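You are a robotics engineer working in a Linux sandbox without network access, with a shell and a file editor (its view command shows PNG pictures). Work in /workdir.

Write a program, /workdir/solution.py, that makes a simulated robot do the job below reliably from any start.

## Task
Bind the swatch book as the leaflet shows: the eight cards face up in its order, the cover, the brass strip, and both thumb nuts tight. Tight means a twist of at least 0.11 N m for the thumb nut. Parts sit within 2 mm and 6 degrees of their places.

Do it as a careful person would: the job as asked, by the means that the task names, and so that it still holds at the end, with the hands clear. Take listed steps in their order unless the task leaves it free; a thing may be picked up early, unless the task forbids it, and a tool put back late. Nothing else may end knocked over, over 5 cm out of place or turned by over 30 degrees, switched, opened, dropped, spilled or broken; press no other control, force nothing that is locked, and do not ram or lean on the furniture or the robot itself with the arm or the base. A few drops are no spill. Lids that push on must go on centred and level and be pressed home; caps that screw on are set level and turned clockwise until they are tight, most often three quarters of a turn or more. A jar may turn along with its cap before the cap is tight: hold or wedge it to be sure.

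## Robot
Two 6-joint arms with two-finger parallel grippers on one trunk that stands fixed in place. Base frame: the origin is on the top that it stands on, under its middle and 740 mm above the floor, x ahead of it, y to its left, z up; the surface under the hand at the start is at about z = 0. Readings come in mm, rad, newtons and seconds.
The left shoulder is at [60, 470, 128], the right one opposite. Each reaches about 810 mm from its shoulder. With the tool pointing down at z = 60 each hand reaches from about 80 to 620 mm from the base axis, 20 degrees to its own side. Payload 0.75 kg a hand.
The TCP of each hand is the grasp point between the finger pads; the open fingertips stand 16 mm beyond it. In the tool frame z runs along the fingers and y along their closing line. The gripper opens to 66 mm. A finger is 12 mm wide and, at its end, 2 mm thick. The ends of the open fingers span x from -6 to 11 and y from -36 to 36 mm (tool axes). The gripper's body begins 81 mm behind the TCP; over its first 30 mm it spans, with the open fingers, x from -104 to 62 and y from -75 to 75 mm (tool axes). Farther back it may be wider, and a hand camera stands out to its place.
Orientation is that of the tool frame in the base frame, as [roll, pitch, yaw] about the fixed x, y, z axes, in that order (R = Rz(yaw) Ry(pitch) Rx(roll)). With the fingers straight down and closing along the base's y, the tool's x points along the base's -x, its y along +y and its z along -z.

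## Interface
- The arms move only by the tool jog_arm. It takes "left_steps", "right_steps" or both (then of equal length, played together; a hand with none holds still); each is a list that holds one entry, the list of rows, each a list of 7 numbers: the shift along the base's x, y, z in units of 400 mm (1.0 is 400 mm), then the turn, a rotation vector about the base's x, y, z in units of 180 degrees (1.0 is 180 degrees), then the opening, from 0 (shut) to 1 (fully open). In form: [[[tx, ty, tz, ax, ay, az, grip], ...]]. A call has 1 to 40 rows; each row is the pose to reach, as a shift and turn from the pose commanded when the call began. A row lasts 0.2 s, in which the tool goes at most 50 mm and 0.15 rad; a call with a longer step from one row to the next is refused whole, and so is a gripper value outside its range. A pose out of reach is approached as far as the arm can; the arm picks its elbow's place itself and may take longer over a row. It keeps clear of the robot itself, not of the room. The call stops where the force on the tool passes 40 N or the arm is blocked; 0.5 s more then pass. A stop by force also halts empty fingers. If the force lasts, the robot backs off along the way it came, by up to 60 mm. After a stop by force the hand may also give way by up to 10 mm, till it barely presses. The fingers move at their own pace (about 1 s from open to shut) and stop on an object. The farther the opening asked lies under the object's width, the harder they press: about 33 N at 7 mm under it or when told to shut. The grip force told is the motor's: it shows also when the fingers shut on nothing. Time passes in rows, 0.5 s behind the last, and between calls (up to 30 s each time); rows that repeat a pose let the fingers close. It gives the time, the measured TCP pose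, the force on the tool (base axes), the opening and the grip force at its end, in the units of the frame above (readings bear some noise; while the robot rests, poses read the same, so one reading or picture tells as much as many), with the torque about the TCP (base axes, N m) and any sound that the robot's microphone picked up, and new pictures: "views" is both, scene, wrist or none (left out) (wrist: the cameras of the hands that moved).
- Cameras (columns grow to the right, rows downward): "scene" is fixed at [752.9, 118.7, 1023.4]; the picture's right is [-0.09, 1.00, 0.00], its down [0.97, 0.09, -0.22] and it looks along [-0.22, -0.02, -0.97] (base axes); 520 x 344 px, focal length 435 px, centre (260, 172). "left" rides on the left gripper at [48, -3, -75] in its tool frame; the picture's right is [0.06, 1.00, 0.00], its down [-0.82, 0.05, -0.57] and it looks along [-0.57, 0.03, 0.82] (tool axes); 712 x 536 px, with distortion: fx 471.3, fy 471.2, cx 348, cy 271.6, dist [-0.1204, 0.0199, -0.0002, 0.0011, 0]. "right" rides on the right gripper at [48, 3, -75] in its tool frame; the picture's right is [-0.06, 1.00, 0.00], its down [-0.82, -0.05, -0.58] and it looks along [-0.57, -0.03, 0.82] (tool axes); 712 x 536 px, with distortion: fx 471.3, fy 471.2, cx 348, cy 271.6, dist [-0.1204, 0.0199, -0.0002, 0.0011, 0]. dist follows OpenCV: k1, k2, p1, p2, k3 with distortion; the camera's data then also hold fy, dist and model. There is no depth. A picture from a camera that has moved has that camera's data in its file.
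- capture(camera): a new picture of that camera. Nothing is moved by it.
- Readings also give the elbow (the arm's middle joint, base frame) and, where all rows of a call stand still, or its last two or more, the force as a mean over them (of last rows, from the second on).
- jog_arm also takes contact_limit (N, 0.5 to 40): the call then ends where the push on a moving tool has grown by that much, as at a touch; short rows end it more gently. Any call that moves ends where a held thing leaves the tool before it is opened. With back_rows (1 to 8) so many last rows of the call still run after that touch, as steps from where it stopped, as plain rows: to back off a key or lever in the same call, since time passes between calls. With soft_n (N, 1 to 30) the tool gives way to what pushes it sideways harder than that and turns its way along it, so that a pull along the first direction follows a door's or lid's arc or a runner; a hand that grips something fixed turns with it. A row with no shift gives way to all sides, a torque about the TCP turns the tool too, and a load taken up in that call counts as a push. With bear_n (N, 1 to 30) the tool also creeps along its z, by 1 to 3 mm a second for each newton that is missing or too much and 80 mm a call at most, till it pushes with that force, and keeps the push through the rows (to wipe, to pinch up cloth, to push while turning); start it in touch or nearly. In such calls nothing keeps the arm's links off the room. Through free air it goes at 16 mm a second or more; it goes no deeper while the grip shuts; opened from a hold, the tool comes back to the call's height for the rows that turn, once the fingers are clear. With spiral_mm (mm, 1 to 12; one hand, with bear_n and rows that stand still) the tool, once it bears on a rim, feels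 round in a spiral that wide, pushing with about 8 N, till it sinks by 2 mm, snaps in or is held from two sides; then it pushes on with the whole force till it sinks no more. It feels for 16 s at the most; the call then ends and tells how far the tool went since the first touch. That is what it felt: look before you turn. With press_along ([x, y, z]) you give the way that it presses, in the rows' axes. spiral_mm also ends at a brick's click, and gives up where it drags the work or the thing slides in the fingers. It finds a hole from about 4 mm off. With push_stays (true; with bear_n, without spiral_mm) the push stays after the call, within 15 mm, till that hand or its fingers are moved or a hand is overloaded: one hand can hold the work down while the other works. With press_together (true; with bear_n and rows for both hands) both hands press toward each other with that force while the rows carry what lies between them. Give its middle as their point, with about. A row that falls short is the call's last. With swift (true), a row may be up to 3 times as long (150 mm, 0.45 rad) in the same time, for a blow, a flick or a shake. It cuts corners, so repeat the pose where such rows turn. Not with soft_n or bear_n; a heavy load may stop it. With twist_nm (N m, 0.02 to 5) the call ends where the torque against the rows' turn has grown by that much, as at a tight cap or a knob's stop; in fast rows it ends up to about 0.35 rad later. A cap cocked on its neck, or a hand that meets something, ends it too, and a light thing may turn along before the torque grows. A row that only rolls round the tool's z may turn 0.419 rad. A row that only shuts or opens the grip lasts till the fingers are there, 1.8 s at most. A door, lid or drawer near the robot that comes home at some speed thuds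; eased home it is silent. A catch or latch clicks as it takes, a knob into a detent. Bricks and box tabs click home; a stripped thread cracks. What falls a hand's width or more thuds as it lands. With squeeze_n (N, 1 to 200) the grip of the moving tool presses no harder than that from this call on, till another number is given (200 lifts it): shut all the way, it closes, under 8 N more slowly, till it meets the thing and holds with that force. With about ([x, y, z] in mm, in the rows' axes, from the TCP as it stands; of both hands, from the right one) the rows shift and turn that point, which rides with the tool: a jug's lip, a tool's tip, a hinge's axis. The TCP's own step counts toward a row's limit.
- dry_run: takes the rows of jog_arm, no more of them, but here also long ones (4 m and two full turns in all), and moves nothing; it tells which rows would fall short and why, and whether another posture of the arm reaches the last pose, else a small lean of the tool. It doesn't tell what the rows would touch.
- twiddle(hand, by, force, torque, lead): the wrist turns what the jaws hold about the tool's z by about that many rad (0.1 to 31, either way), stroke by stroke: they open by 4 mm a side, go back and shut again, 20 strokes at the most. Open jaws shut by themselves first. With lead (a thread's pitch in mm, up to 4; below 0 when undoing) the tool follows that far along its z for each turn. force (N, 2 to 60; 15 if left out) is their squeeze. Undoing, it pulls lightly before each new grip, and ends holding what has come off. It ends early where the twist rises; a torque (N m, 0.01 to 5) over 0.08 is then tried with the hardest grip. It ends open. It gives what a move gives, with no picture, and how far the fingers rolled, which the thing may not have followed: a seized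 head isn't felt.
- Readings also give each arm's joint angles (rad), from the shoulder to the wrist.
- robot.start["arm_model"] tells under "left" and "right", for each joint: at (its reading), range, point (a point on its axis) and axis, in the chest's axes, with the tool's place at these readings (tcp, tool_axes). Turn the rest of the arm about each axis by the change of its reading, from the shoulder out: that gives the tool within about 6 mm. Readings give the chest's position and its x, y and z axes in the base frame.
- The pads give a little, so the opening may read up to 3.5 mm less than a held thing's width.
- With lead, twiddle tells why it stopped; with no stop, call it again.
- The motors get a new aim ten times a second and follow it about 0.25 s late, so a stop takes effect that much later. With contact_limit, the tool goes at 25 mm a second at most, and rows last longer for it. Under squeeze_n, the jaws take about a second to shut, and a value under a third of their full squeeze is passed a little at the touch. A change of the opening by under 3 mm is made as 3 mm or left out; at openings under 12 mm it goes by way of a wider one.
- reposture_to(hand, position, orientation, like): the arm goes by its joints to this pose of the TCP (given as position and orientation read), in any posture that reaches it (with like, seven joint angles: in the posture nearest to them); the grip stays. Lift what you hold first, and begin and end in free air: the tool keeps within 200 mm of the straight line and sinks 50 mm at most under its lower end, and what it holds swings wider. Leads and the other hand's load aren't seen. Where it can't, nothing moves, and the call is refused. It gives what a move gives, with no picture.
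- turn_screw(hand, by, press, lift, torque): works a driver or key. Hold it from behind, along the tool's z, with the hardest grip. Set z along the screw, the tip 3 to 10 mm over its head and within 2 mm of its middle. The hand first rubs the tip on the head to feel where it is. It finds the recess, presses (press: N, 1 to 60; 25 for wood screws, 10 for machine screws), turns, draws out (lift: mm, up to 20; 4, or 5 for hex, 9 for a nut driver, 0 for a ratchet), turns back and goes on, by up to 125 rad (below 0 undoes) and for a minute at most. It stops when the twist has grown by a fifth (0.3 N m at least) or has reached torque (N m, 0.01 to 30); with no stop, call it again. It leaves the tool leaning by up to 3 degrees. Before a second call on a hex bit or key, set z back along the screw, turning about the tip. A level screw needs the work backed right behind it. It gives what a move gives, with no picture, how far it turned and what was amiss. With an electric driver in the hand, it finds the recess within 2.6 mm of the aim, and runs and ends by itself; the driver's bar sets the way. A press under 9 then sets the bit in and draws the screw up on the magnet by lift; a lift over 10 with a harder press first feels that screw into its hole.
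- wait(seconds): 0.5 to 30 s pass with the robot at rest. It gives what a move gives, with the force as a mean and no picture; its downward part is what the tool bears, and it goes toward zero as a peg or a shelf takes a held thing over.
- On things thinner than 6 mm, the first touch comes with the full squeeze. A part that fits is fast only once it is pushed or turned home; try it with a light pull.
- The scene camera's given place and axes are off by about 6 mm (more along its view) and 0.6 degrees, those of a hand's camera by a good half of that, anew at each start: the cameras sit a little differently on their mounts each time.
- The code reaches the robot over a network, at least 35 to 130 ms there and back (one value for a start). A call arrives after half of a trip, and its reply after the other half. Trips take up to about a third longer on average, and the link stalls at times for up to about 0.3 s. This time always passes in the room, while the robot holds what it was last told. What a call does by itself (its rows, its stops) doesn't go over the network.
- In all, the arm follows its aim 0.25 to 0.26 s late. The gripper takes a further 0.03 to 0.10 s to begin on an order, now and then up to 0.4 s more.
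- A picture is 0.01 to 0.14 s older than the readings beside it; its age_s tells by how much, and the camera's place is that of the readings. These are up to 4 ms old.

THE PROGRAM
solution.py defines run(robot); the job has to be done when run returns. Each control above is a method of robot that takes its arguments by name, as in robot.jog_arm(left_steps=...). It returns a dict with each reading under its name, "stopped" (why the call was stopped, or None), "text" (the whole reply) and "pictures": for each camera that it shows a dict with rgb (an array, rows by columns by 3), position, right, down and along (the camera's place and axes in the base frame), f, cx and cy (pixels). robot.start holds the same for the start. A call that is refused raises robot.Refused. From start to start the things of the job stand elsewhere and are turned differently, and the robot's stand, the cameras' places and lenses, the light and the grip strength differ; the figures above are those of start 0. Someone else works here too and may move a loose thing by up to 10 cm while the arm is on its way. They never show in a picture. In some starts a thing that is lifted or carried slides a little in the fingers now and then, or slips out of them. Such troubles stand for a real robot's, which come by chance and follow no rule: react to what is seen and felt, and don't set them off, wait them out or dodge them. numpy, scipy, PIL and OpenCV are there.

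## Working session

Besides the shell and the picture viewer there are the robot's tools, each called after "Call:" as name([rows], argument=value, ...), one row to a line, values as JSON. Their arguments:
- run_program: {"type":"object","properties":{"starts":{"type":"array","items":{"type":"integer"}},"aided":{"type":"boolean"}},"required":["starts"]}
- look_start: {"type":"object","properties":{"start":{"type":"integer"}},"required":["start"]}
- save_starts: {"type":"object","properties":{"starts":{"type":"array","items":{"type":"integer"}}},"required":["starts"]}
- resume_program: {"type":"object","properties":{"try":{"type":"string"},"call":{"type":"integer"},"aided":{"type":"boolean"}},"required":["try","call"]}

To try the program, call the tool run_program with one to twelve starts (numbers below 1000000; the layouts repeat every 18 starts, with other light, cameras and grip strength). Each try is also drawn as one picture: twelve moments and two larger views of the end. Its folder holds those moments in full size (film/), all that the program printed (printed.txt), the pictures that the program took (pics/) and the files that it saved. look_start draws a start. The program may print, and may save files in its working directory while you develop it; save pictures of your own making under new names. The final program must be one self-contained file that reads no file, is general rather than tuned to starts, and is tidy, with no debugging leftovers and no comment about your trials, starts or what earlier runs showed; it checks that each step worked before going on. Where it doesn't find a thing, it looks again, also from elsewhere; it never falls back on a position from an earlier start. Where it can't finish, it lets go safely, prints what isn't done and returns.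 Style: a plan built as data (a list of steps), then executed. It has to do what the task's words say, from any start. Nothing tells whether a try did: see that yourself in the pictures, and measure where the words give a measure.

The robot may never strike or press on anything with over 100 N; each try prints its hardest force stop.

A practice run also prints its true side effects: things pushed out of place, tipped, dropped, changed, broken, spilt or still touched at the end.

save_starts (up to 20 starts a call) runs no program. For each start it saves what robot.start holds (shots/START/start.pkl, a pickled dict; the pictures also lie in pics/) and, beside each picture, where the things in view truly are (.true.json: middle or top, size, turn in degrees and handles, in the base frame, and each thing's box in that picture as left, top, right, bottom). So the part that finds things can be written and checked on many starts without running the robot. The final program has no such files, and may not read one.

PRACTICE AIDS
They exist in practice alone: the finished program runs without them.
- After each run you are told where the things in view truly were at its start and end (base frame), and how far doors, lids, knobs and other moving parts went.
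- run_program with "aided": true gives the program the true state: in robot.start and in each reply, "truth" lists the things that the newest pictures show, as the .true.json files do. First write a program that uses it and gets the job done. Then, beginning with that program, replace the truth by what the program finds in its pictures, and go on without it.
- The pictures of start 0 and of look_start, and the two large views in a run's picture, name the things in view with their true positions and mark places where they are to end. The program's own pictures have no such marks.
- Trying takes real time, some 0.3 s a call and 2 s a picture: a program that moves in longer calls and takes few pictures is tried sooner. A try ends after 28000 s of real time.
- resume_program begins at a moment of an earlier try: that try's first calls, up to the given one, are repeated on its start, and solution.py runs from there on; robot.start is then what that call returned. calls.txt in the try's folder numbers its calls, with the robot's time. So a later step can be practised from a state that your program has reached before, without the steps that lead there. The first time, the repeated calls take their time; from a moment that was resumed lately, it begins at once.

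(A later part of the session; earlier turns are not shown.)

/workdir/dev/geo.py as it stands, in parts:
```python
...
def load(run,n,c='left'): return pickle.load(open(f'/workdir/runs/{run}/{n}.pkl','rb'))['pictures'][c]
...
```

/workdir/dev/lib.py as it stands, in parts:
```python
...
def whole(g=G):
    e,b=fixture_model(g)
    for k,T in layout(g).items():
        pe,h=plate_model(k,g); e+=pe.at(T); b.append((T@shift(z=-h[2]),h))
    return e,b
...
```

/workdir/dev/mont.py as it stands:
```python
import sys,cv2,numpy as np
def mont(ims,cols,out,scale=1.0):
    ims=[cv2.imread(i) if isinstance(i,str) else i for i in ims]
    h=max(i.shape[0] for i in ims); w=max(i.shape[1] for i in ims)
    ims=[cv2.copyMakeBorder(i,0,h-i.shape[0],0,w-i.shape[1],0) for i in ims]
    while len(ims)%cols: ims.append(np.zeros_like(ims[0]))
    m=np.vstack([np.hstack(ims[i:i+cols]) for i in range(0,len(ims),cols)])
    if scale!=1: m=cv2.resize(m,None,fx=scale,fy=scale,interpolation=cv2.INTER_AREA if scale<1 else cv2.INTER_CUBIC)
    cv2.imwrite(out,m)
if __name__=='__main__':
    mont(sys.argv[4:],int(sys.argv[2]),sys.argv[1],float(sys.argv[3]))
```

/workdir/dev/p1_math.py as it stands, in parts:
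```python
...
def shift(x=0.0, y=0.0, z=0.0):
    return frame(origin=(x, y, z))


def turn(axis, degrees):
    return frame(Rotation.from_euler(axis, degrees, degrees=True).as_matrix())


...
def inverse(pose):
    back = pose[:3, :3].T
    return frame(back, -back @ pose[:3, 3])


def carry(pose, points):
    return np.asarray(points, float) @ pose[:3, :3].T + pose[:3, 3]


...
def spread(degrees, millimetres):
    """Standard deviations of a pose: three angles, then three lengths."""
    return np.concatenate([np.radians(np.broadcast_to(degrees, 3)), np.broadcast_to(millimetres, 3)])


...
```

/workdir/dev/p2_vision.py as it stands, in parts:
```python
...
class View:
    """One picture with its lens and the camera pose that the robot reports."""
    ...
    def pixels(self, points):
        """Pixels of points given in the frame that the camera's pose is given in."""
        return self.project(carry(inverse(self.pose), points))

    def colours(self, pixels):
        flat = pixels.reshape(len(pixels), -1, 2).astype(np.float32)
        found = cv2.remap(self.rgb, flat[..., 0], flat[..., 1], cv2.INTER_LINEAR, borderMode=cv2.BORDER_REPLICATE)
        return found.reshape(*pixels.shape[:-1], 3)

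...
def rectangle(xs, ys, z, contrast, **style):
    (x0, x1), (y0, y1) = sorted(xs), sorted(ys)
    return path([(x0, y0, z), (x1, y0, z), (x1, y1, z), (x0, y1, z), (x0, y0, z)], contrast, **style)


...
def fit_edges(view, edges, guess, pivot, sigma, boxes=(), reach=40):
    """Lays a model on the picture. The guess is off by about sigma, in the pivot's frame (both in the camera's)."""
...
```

Call:
run_program(starts=[0], aided=true)

```text
start 0: the program ran to its end; ended at 94 s after 88 calls; force stops 0; side effects: none; picture: runs/006_start0/film.png
truly, at the start (base frame, mm): black swatch card middle [380.0, -88.0, 18.0], turned 0.0 degrees; purple swatch card middle [540.0, 375.0, 18.0], turned 180.0 degrees; blue swatch card middle [380.0, -175.0, 18.0], turned 180.0 degrees; green swatch card middle [540.0, 288.0, 18.0], turned 0.0 degrees; yellow swatch card middle [540.0, -175.0, 18.0], turned 180.0 degrees; orange swatch card middle [380.0, 375.0, 18.0], turned 180.0 degrees; red swatch card middle [380.0, 288.0, 18.0], turned 0.0 degrees; pink swatch card middle [540.0, -88.0, 18.0], turned 180.0 degrees; swatch book cover middle [495.0, 100.0, 19.0], turned 90.0 degrees; brass strip middle [568.0, 100.0, 19.0], turned 90.0 degrees; thumb nut middle [315.0, -23.0, 16.0], turned -88.0 degrees; thumb nut middle [356.0, 217.0, 16.0], turned 23.0 degrees; swatch book leaflet middle [178.0, 74.0, 133.0], turned 93.0 degrees; swatch book back middle [385.0, 100.0, 32.0], turned 90.0 degrees; swatch work board middle [460.0, 100.0, 9.0], turned 90.0 degrees
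truly, at the end (base frame, mm): black swatch card middle [380.0, -88.0, 18.0], turned 0.0 degrees; purple swatch card middle [540.0, 375.0, 18.0], turned 180.0 degrees; blue swatch card middle [380.0, -175.0, 18.0], turned 180.0 degrees; green swatch card middle [540.0, 288.0, 18.0], turned 0.0 degrees; yellow swatch card middle [540.0, -175.0, 18.0], turned 180.0 degrees; orange swatch card middle [380.0, 375.0, 18.0], turned 180.0 degrees; red swatch card middle [380.0, 288.0, 18.0], turned 0.0 degrees; pink swatch card middle [540.0, -88.0, 18.0], turned 180.0 degrees; swatch book cover middle [495.0, 100.0, 19.0], turned 90.0 degrees; brass strip middle [568.0, 100.0, 19.0], turned 90.0 degrees; thumb nut middle [315.0, -23.0, 16.0], turned -88.0 degrees; thumb nut middle [356.0, 217.0, 16.0], turned 23.0 degrees; swatch book back middle [385.0, 100.0, 32.0], turned 90.0 degrees; swatch work board middle [460.0, 100.0, 9.0], turned 90.0 degrees; swatch book leaflet middle [178.0, 74.0, 133.0], turned 93.0 degrees
.28 -0.29  0.52 -1.2   2.3   0.9 ] [ 728.  326. 1620.  375.  939. 2121.]
half [ 1.28 -0.18  0.47 -1.2   2.5   1.4 ] [ 728.  326. 1621.  375.  939. 2121.]
half [ 1.28 -0.18  0.47 -1.3   2.5   1.7 ] [ 728.  326. 1621.  375.  939. 2121.]
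half [ 1.28 -0.29  0.52 -1.3   2.2   1.6 ] [ 728.  328. 1621.  377.  937. 2119.]
half [ 1.28 -0.18  0.47 -1.3   2.2   1.5 ] [ 728.  330. 1621.  377.  935. 2119.]
half [ 1.28 -0.29  0.41 -1.1   2.    1.6 ] [ 728.  330. 1621.  377.  934. 2119.]
half [ 1.28 -0.18  0.47 -1.1   2.2   1.6 ] [ 728.  330. 1623.  377.  934. 2117.]
half [ 1.28 -0.29  0.52 -1.2   2.4   1.5 ] [ 728.  330. 1625.  377.  930. 2117.]
half [ 1.28 -0.29  0.52 -1.3   2.5   1.6 ] [ 728.  332. 1627.  379.  929. 2117.]
half [ 1.28 -0.29  0.41 -1.2   2.6   0.8 ] [ 728.  332. 1630.  379.  925. 2114.]
half [ 1.28 -0.24  0.5  -1.3   2.6   1.1 ] [ 728.  332. 1630.  379.  925. 2114.]
half [ 1.28 -0.18  0.47 -1.4   2.6   0.7 ] [ 728.  333. 1630.  380.  925. 2114.]
half [ 1.28 -0.29  0.41 -1.2   2.4   0.7 ] [ 728.  335. 1630.  380.  922. 2112.]
half [ 1.34 -0.29  0.52 -1.2   2.2   1.2 ] [ 728.  335. 1630.  380.  922. 2112.]
half [ 1.34 -0.29  0.52 -1.2   2.1   0.9 ] [ 728.  337. 1632.  380.  920. 2112.]
tiny [ 1.34 -0.29  0.52 -1.3   2.2   0.85] [ 728.  337. 1632.  380.  920. 2112.]
tiny [ 1.34 -0.18  0.47 -1.4   2.2   0.7 ] [ 728.  337. 1632.  380.  920. 2112.]
tiny [ 1.34 -0.18  0.47 -1.4   2.3   0.55] [ 728.  337. 1632.  380.  920. 2112.]
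tiny [ 1.34 -0.18  0.47 -1.4   2.5   0.2 ] [ 728.  337. 1632.  380.  920. 2112.]
tiny [ 1.39 -0.18  0.47 -1.4   2.5   0.05] [ 728.  337. 1632.  380.  920. 2112.]
tiny [ 1.39 -0.18  0.47 -1.5   2.6   0.  ] [ 728.  337. 1632.  380.  920. 2112.]
tiny [ 1.39 -0.18  0.47 -1.5   2.6  -0.05] [ 728.  337. 1634.  380.  920. 2112.]
tiny [ 1.39 -0.08  0.43 -1.6   2.5   0.1 ] [ 728.  337. 1634.  380.  920. 2110.]
tiny [ 1.39 -0.08  0.43 -1.6   2.6   0.05] [ 728.  337. 1634.  380.  920. 2110.]
tiny [ 1.39 -0.08  0.43 -1.7   2.6   0.  ] [ 728.  339. 1634.  382.  920. 2110.]
tiny [ 1.39 -0.08  0.43 -1.7   2.6  -0.05] [ 728.  339. 1634.  382.  920. 2110.]
tiny [ 1.39 -0.08  0.43 -1.8   2.7  -0.1 ] [ 728.  339. 1634.  382.  920. 2110.]
fast [ 1.29 -0.29  0.61 -0.2   3.53  1.66] [0.02 0.   0.1  0.72 0.39 0.69] [0.87 2.29 2.77 0.48 1.94 0.97]
slow [ 1.24 -0.28  0.53 -0.81  2.42  1.5 ] [0.05 0.02 0.05 0.42 0.32 0.35] [0.87 0.93 2.12 0.48 0.87 0.99]
hold [ 1.32 -0.26  0.46 -1.53  2.58  1.14] [0.04 0.05 0.05 0.24 0.27 0.68] [0.   1.09 2.34 0.43 2.   1.22]
```

```bash
cd /workdir/dev; python3 - <<'EOF'
from lib import *
E,B=whole(); E0=E[E.kind!=LINE]
ims=[]
for i in (0,7,13,15,16,9):
    s=pickle.load(open(f'../shots/{i}/start.pkl','rb'))['pictures']['scene']
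    th=json.load(open(f'../shots/{i}/pics/000_scene.true.json'))['things']; t=th[-1]['centre']; L=[x for x in th if 'leaflet' in x['name']][0]
    v=View(s); f=fit_edges(v,E0,inverse(v.reported)@shift(t[0],t[1],0),np.eye(4),spread(.6,8),B,20)
    v.pose=shift(t[0],t[1],0)@inverse(f.pose)
    T=shift(L['centre'][0],L['centre'][1],0)@turn('z',L['yaw']-90)@shift(96.5,0,0)@turn('y',63.2)
    a,b=np.meshgrid(np.arange(-315,25,1.),np.arange(-230,230,1.),indexing='ij')
    im=v.colours(v.pixels(carry(T,np.stack([a,b,a*0],-1))))[:,:,::-1].astype(np.uint8).copy()
    cv2.rectangle(im,(20,18),(440,315),(0,0,255)); ims.append(im)
mont(ims,3,'../pics/m1.png')
EOF
```

```text
(no output)
```

View /workdir/pics/m1.png

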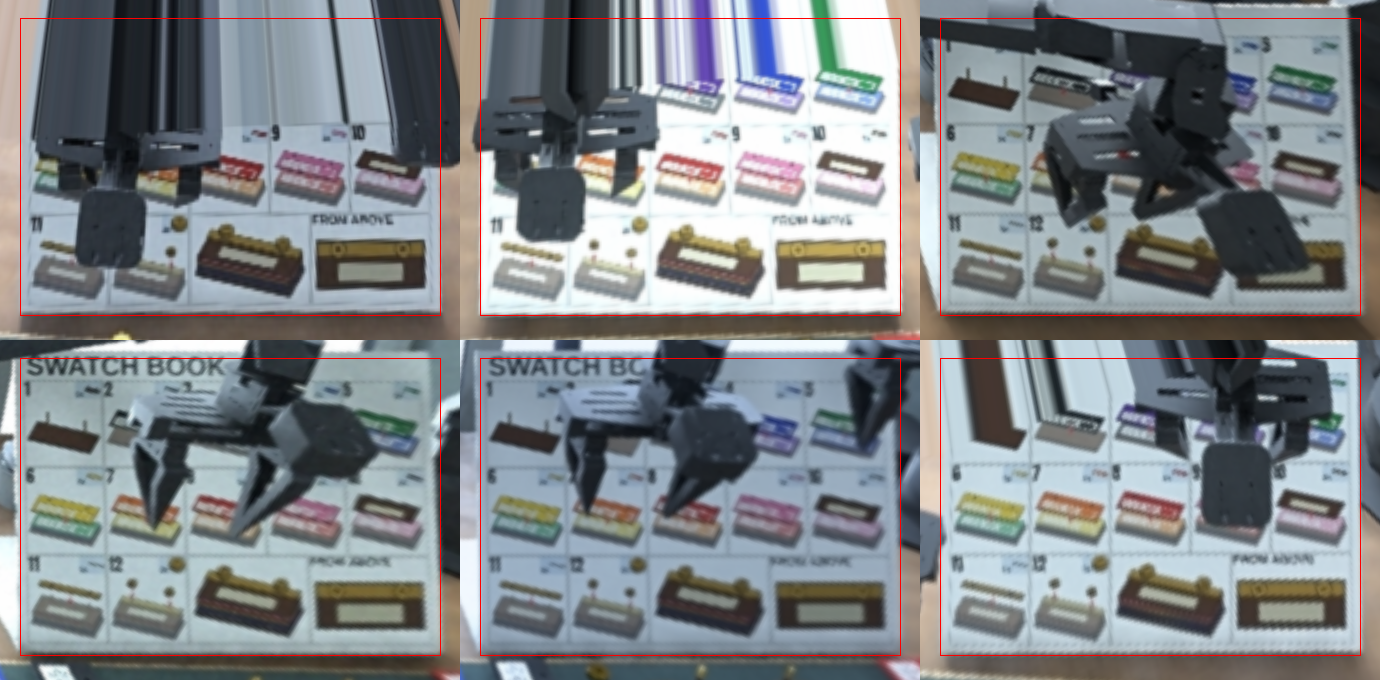

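```bash
cd /workdir/dev && ls -la . ../runs && cat p1_math.py p2_vision.py
```

```text
.:
total 116708
drwxr-xr-x 2 agent agent     4096 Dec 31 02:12 .
drwxr-xr-x 7 agent agent     4096 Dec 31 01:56 ..
-rw-r--r-- 1 agent agent     1255 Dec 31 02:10 an3.py
-rw-r--r-- 1 agent agent     2200 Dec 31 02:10 an4.py
-rw-r--r-- 1 agent agent     1684 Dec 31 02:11 an5.py
-rw-r--r-- 1 agent agent     1021 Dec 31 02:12 an6.py
-rw-r--r-- 1 agent agent     1291 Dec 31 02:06 b2.py
-rw-r--r-- 1 agent agent     1530 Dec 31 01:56 base0.py
-rw-r--r-- 1 agent agent     2607 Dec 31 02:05 bundle.py
-rw-r--r-- 1 agent agent      967 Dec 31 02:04 collect.py
-rw-r--r-- 1 agent agent     1148 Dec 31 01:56 e1.py
-rw-r--r-- 1 agent agent     1402 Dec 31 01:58 e2.py
-rw-r--r-- 1 agent agent     2186 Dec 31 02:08 e3.py
-rw-r--r-- 1 agent agent     1820 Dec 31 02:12 e4.py
-rw-r--r-- 1 agent agent      390 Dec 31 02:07 f.pkl
-rw-r--r-- 1 agent agent     1595 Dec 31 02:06 fing.py
-rw-r--r-- 1 agent agent     2970 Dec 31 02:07 fing2.py
-rw-r--r-- 1 agent agent     1139 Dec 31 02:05 g.pkl
-rw-r--r-- 1 agent agent      984 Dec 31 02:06 g2.pkl
-rw-r--r-- 1 agent agent     1791 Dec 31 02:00 geo.py
-rw-r--r-- 1 agent agent     1350 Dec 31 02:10 lib.py
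-rw-r--r-- 1 agent agent      641 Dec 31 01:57 mont.py
-rw-r--r-- 1 agent agent     2000 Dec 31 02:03 p1_math.py
-rw-r--r-- 1 agent agent    12834 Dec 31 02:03 p2_vision.py
-rw-r--r-- 1 agent agent     3561 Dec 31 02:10 p3_model.py
-rw-r--r-- 1 agent agent     2212 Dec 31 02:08 p4_kin.py
-rw-r--r-- 1 agent agent   244207 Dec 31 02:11 true.pkl
-rw-r--r-- 1 agent agent 59571048 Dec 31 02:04 views.pkl
-rw-r--r-- 1 agent agent 59571048 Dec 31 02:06 views2.pkl

../runs:
total 36
drwxr-xr-x 9 agent agent 4096 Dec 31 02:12 .
drwxr-xr-x 7 agent agent 4096 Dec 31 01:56 ..
drwxr-xr-x 3 agent agent 4096 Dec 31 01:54 002_start1
drwxr-xr-x 4 agent agent 4096 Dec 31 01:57 003_start0
drwxr-xr-x 4 agent agent 4096 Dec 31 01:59 004_start0
drwxr-xr-x 4 agent agent 4096 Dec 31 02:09 005_start0
drwxr-xr-x 4 agent agent 4096 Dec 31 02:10 005_start5
drwxr-xr-x 4 agent agent 4096 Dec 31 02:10 005_start8
drwxr-xr-x 4 agent agent 4096 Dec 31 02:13 006_start0
import math
from dataclasses import dataclass

import cv2
import numpy as np
from scipy.spatial.transform import Rotation


# ---------------------------------------------------------------------------
# Rigid transforms (4 x 4, millimetres)
# ---------------------------------------------------------------------------

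def frame(rotation=None, origin=(0, 0, 0)):
    pose = np.eye(4)
    if rotation is not None:
        pose[:3, :3] = rotation
    pose[:3, 3] = origin
    return pose


def shift(x=0.0, y=0.0, z=0.0):
    return frame(origin=(x, y, z))


def turn(axis, degrees):
    return frame(Rotation.from_euler(axis, degrees, degrees=True).as_matrix())


def twist(step):
    """The pose made of a rotation vector and a shift."""
    return frame(Rotation.from_rotvec(step[:3]).as_matrix(), step[3:])


def untwist(pose):
    return np.concatenate([Rotation.from_matrix(pose[:3, :3]).as_rotvec(), pose[:3, 3]])


def inverse(pose):
    back = pose[:3, :3].T
    return frame(back, -back @ pose[:3, 3])


def carry(pose, points):
    return np.asarray(points, float) @ pose[:3, :3].T + pose[:3, 3]


def gap(pose, goal):
    """Turn and shift from pose to goal, in the axes that both are given in."""
    spin = Rotation.from_matrix(goal[:3, :3] @ pose[:3, :3].T).as_rotvec()
    return np.concatenate([spin, goal[:3, 3] - pose[:3, 3]])


def displaced(pose, step):
    return frame(Rotation.from_rotvec(step[:3]).as_matrix() @ pose[:3, :3], pose[:3, 3] + step[3:])


def heading(pose):
    return math.degrees(math.atan2(pose[1, 0], pose[0, 0]))


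def tilt(pose):
    return math.degrees(math.acos(np.clip(pose[2, 2], -1, 1)))


def spread(degrees, millimetres):
    """Standard deviations of a pose: three angles, then three lengths."""
    return np.concatenate([np.radians(np.broadcast_to(degrees, 3)), np.broadcast_to(millimetres, 3)])


def ramp(value, low, high):
    return np.clip((value - low) / (high - low), 0.0, 1.0)


def norm(vector):
    return float(np.linalg.norm(vector))


# ---------------------------------------------------------------------------
# Pictures, and fitting edge models to them
# ---------------------------------------------------------------------------

class View:
    """One picture with its lens and the camera pose that the robot reports."""

    def __init__(self, picture):
        self.rgb = cv2.GaussianBlur(np.asarray(picture["rgb"], np.float32), (0, 0), 0.6)
        self.size = np.array(self.rgb.shape[1::-1])
        self.focal = np.array([picture["f"], picture.get("fy", picture["f"])], float)
        self.centre = np.array([picture["cx"], picture["cy"]], float) - 0.5
        self.distortion = np.asarray(picture.get("dist", np.zeros(5)), float)
        axes = np.column_stack([picture["right"], picture["down"], picture["along"]])
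        self.reported = frame(Rotation.from_matrix(axes).as_matrix(), picture["position"])
        self.blocked = np.zeros(self.rgb.shape[:2], np.uint8)
        self.pose = self.reported

    def project(self, points):
        """Pixels of points given in the camera's frame."""
        depth = np.maximum(points[..., 2], 1.0)
        x, y = np.clip(points[..., 0] / depth, -3, 3), np.clip(points[..., 1] / depth, -3, 3)
        k1, k2, p1, p2, k3 = self.distortion
        r2 = x * x + y * y
        radial = 1 + r2 * (k1 + r2 * (k2 + r2 * k3))
        u = x * radial + 2 * p1 * x * y + p2 * (r2 + 2 * x * x)
        v = y * radial + p1 * (r2 + 2 * y * y) + 2 * p2 * x * y
        return np.stack([u, v], -1) * self.focal + self.centre

    def pixels(self, points):
        """Pixels of points given in the frame that the camera's pose is given in."""
        return self.project(carry(inverse(self.pose), points))

    def colours(self, pixels):
        flat = pixels.reshape(len(pixels), -1, 2).astype(np.float32)
        found = cv2.remap(self.rgb, flat[..., 0], flat[..., 1], cv2.INTER_LINEAR, borderMode=cv2.BORDER_REPLICATE)
        return found.reshape(*pixels.shape[:-1], 3)

    def shows(self, pixels, border=5):
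        inside = np.all((pixels >= border) & (pixels <= self.size - 1 - border), -1)
        index = np.clip(np.rint(pixels), 0, self.size - 1).astype(int)
        return inside & (self.blocked[index[..., 1], index[..., 0]] == 0)


@dataclass
class Edges:
    """Short pieces of edge: where they are, and what colour step is expected across them."""
    point: np.ndarray
    half: np.ndarray        # half of the piece, along the edge
    out: np.ndarray         # across the edge, from the inner colour to the outer
    contrast: np.ndarray    # log of inner over outer colour
    kind: np.ndarray
    depth: np.ndarray       # height of the side face under the edge

    def __add__(self, other):
        return Edges(*(np.concatenate(pair) for pair in zip(vars(self).values(), vars(other).values())))

    def __getitem__(self, chosen):
        return Edges(*(field[chosen] for field in vars(self).values()))

    def __len__(self):
        return len(self.point)

    def at(self, pose):
        axes = pose[:3, :3].T
        return Edges(carry(pose, self.point), self.half @ axes, self.out @ axes, self.contrast, self.kind, self.depth)


# A step between known colours; a rim that shows against anything; a thin bright line;
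# the rim of a block, of use only where its side is hidden; the rim of a hole.
STEP, RIM, LINE, BLOCK, HOLE = range(5)


def contrast_of(inner, outer):
    return np.log(np.asarray(inner, float) + 10) - np.log(np.asarray(outer, float) + 10)


def path(corners, contrast=(0, 0, 0), kind=STEP, depth=0.0, piece=6.0, margin=1.0, up=(0, 0, 1)):
    """Edges along a polyline that has the inner colour on its left, seen from above."""
    corners = np.asarray(corners, float)
    points, halves, outs = [], [], []
    for start, end in zip(corners, corners[1:]):
        length = norm(end - start)
        along = (end - start) / length
        count = max(1, round((length - 2 * margin) / piece))
        size = (length - 2 * margin) / count
        points += [start + along * (margin + size * (i + 0.5)) for i in range(count)]
        halves += [along * size * 0.45] * count
        outs += [np.cross(along, up)] * count
    count = len(points)
    return Edges(np.array(points), np.array(halves), np.array(outs), np.tile(np.asarray(contrast, float), (count, 1)),
                 np.full(count, kind), np.full(count, float(depth)))


def rectangle(xs, ys, z, contrast, **style):
    (x0, x1), (y0, y1) = sorted(xs), sorted(ys)
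    return path([(x0, y0, z), (x1, y0, z), (x1, y1, z), (x0, y1, z), (x0, y0, z)], contrast, **style)


def circle(x, y, z, radius, contrast, count=12, **style):
    angles = np.linspace(0, 2 * math.pi, count + 1)
    reach = radius / math.cos(math.pi / count) ** 0.67
    corners = np.column_stack([x + reach * np.cos(angles), y + reach * np.sin(angles), np.full(count + 1, z)])
    return path(corners, contrast, piece=99.0, margin=0.0, **style)


def behind_boxes(points, eye, boxes):
    """Which points are hidden from the eye by boxes, each given as (pose of its middle, half sizes)."""
    hidden = np.zeros(len(points), bool)
    for pose, half in boxes:
        back = inverse(pose)
        start = carry(back, eye)
        ray = carry(back, points) - start
        ray[np.abs(ray) < 1e-9] = 1e-9
        first, second = (-np.asarray(half) - start) / ray, (np.asarray(half) - start) / ray
        enter, leave = np.minimum(first, second).max(1), np.maximum(first, second).min(1)
        hidden |= (enter < leave) & (leave > 0) & ((1 - enter) * np.linalg.norm(ray, axis=1) > 1.5)
    return hidden


def visible_edges(view, edges, pose, boxes):
    """The pieces that the camera sees when the model has this pose in the camera's frame."""
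    eye = inverse(pose)[:3, 3]
    facing = np.sum(edges.out * (eye - edges.point), 1) > 0
    edges = edges[~(facing & (edges.kind == BLOCK)) & ~(~facing & (edges.kind == HOLE))]
    facing = np.sum(edges.out * (eye - edges.point), 1) > 0
    edges.point = edges.point - np.outer(edges.depth * facing, (0, 0, 1))
    seen = np.ones(len(edges), bool)
    for end in (edges.point - edges.half, edges.point + edges.half):
        local = carry(pose, end)
        seen &= (local[:, 2] > 15) & view.shows(view.project(local))
        seen &= ~behind_boxes(end, eye, boxes)
    return edges[seen]


def edge_evidence(view, edges, pose, reach):
    """Searches across each piece. Gives its pixel, its normal, and per pixel of offset a score and a fine offset."""
    pixel = view.project(carry(pose, edges.point))
    along = view.project(carry(pose, edges.point + edges.half)) - pixel
    normal = np.column_stack([along[:, 1], -along[:, 0]])
    normal /= np.maximum(np.linalg.norm(normal, axis=1, keepdims=True), 1e-9)
    outward = view.project(carry(pose, edges.point + edges.out)) - pixel
    normal *= np.where(np.sum(normal * outward, 1) < 0, -1, 1)[:, None]

    pad = 6
    offsets = np.arange(-reach - pad, reach + pad + 1)
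    across = pixel[:, None] + offsets[None, :, None] * normal[:, None]
    profile = view.colours(across[:, :, None] + np.linspace(-1, 1, 7)[:, None] * along[:, None, None]).mean(2)

    def near(by):
        return profile[:, pad - 1 + by:profile.shape[1] - pad + 1 + by]

    inner, outer = (near(-2) + near(-3)) / 2, (near(2) + near(3)) / 2
    step = np.log(inner + 10) - np.log(outer + 10)
    step -= 0.4 * step.mean(2, keepdims=True)
    wanted = edges.contrast - 0.4 * edges.contrast.mean(1, keepdims=True)
    size, wanted_size = np.linalg.norm(step, axis=2), np.linalg.norm(wanted, axis=1)[:, None]
    likeness = np.sum(step * wanted[:, None], 2) / np.maximum(size * wanted_size, 1e-6)
    score = ramp(likeness, 0.45, 0.8) * ramp(size, 0.05, np.clip(0.3 * wanted_size, 0.12, 0.3))
    score = np.where((edges.kind == RIM)[:, None], np.maximum(score, 0.5 * ramp(size, 0.08, 0.3)), score)
    strength = np.linalg.norm(near(-1) - near(1), axis=2)

    lines = edges.kind == LINE
    if lines.any():
        left, right = (near(-4) + near(-5))[lines] / 2, (near(4) + near(5))[lines] / 2
        level = (left + right).mean(2) / 2 + 10
        ridge = ((near(-1) + 2 * near(0) + near(1))[lines].mean(2) / 4 + 10) / level - 1
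        even = np.abs(left - right).max(2) / level
        teal = np.log((left + right)[..., 1] + 20) - np.log((left + right)[..., 0] + 20)
        score[lines] = (0.6 * ramp(ridge - even / 3, 0.008, 0.028) * ramp(ridge, 0.25, 0.15)
                        * ramp(even, 0.16, 0.08) * ramp(teal, 0.05, 0.11))
        strength[lines] = ridge

    before, middle, after = strength[:, :-2], strength[:, 1:-1], strength[:, 2:]
    peak = (middle > before) & (middle >= after)
    fine = np.clip(0.5 * (before - after) / np.minimum(before - 2 * middle + after, -1e-9), -0.5, 0.5)
    score = score[:, 1:-1] * peak * view.shows(across[:, pad:-pad], 3)
    return pixel, normal, score, offsets[pad:-pad] + fine


def sensitivity(view, points, normal, pose, pivot):
    """Pixels that each piece moves across itself per unit of turn and shift in the pivot's frame."""
    local = carry(inverse(pivot) @ pose, points)
    base = view.project(carry(pivot, local))
    units = [1e-4] * 3 + [1e-2] * 3
    moved = [view.project(carry(pivot @ twist(np.eye(6)[i] * units[i]), local)) for i in range(6)]
    return np.column_stack([np.sum((moved[i] - base) * normal, 1) / units[i] for i in range(6)])


def best_step(score, slopes, sigma, reach, offset):
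    """The small motion that lays most pieces on edges: a random search that narrows."""
    chance = np.random.default_rng(1)
    rows = np.arange(len(score))[None] * (score.shape[1] + 2)
    pixels = np.sqrt(np.mean((slopes * sigma) ** 2, 0))
    blur = max(2.0, reach / 9)
    steps = chance.normal(size=(4000, 6)) * sigma * chance.uniform(0.2, 1.3, (4000, 1))
    while True:
        kernel = np.exp(-0.5 * (np.arange(-round(2.5 * blur), round(2.5 * blur) + 1) / blur) ** 2)
        wide = cv2.filter2D(score.astype(np.float32), -1, kernel[None].astype(np.float32), borderType=cv2.BORDER_CONSTANT)
        wide = np.minimum(wide, score.max(1, keepdims=True))
        wide = np.pad(wide - wide.mean(1, keepdims=True), ((0, 0), (1, 1))).astype(np.float32).ravel()
        index = np.clip(np.rint(steps @ slopes.T) + reach + 1, 0, 2 * reach + 2).astype(np.int32)
        merit = wide[index + rows].sum(1) - 0.3 * np.sum(((steps + offset) / sigma) ** 2, 1)
        best = steps[np.argsort(-merit)[:60]]
        if blur < 1.6:
            return best[0]
        scatter = np.minimum(0.5 * sigma, 0.7 * blur / np.maximum(pixels, 1e-9) * sigma)
        information = slopes.T @ slopes / len(slopes) / (0.6 * blur) ** 2 + np.diag(1 / (0.4 * sigma) ** 2)
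        loose = chance.normal(size=(720, 6)) @ np.linalg.inv(np.linalg.cholesky(information))
        tight = chance.normal(size=(720, 6)) * scatter
        steps = np.concatenate([best, np.tile(best, (12, 1)) + loose, np.tile(best, (12, 1)) + tight])
        blur *= 0.75


@dataclass
class Fit:
    pose: np.ndarray        # of the model, in the camera's frame
    covariance: np.ndarray  # of turn and shift in the pivot's frame
    found: float            # pieces that lie on an edge
    share: float            # their share of the pieces in view
    edges: Edges = None
    weight: np.ndarray = None


def fit_edges(view, edges, guess, pivot, sigma, boxes=(), reach=40):
    """Lays a model on the picture. The guess is off by about sigma, in the pivot's frame (both in the camera's)."""
    pose, covariance = guess, np.diag(sigma ** 2)
    searches = [size for size in (reach, reach // 2) if size > 8]
    for size in searches + [6, 4, 3, 3]:
        seen = visible_edges(view, edges, pose, boxes)
        if len(seen) < 6:
            return Fit(guess, np.diag(sigma ** 2), 0.0, 0.0)
        _, normal, score, offsets = edge_evidence(view, seen, pose, size)
        slopes = sensitivity(view, seen.point, normal, pose, pivot)
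        moved = untwist(inverse(pivot) @ pose @ inverse(guess) @ pivot)
        if size in searches:
            step = best_step(score, slopes, sigma, size, moved)
        else:
            choice = np.argmax(score * np.exp(-0.5 * (offsets / (0.6 * size)) ** 2), 1)
            rows = np.arange(len(seen))
            miss, trust = offsets[rows, choice], score[rows, choice]
            step = np.zeros(6)
            for limit in (1.2 * size, 0.8 * size, 0.6 * size):
                weight = trust * np.clip(1 - ((miss - slopes @ step) / limit) ** 2, 0, 1) ** 2
                covariance = np.linalg.inv((slopes.T * weight) @ slopes + np.diag(1 / sigma ** 2))
                step = covariance @ ((slopes.T * weight) @ miss - moved / sigma ** 2)
        pose = pivot @ twist(step) @ inverse(pivot) @ pose
    found = float(np.sum(weight > 0.15))
    return Fit(pose, covariance, found, found / len(seen), seen, weight)
```

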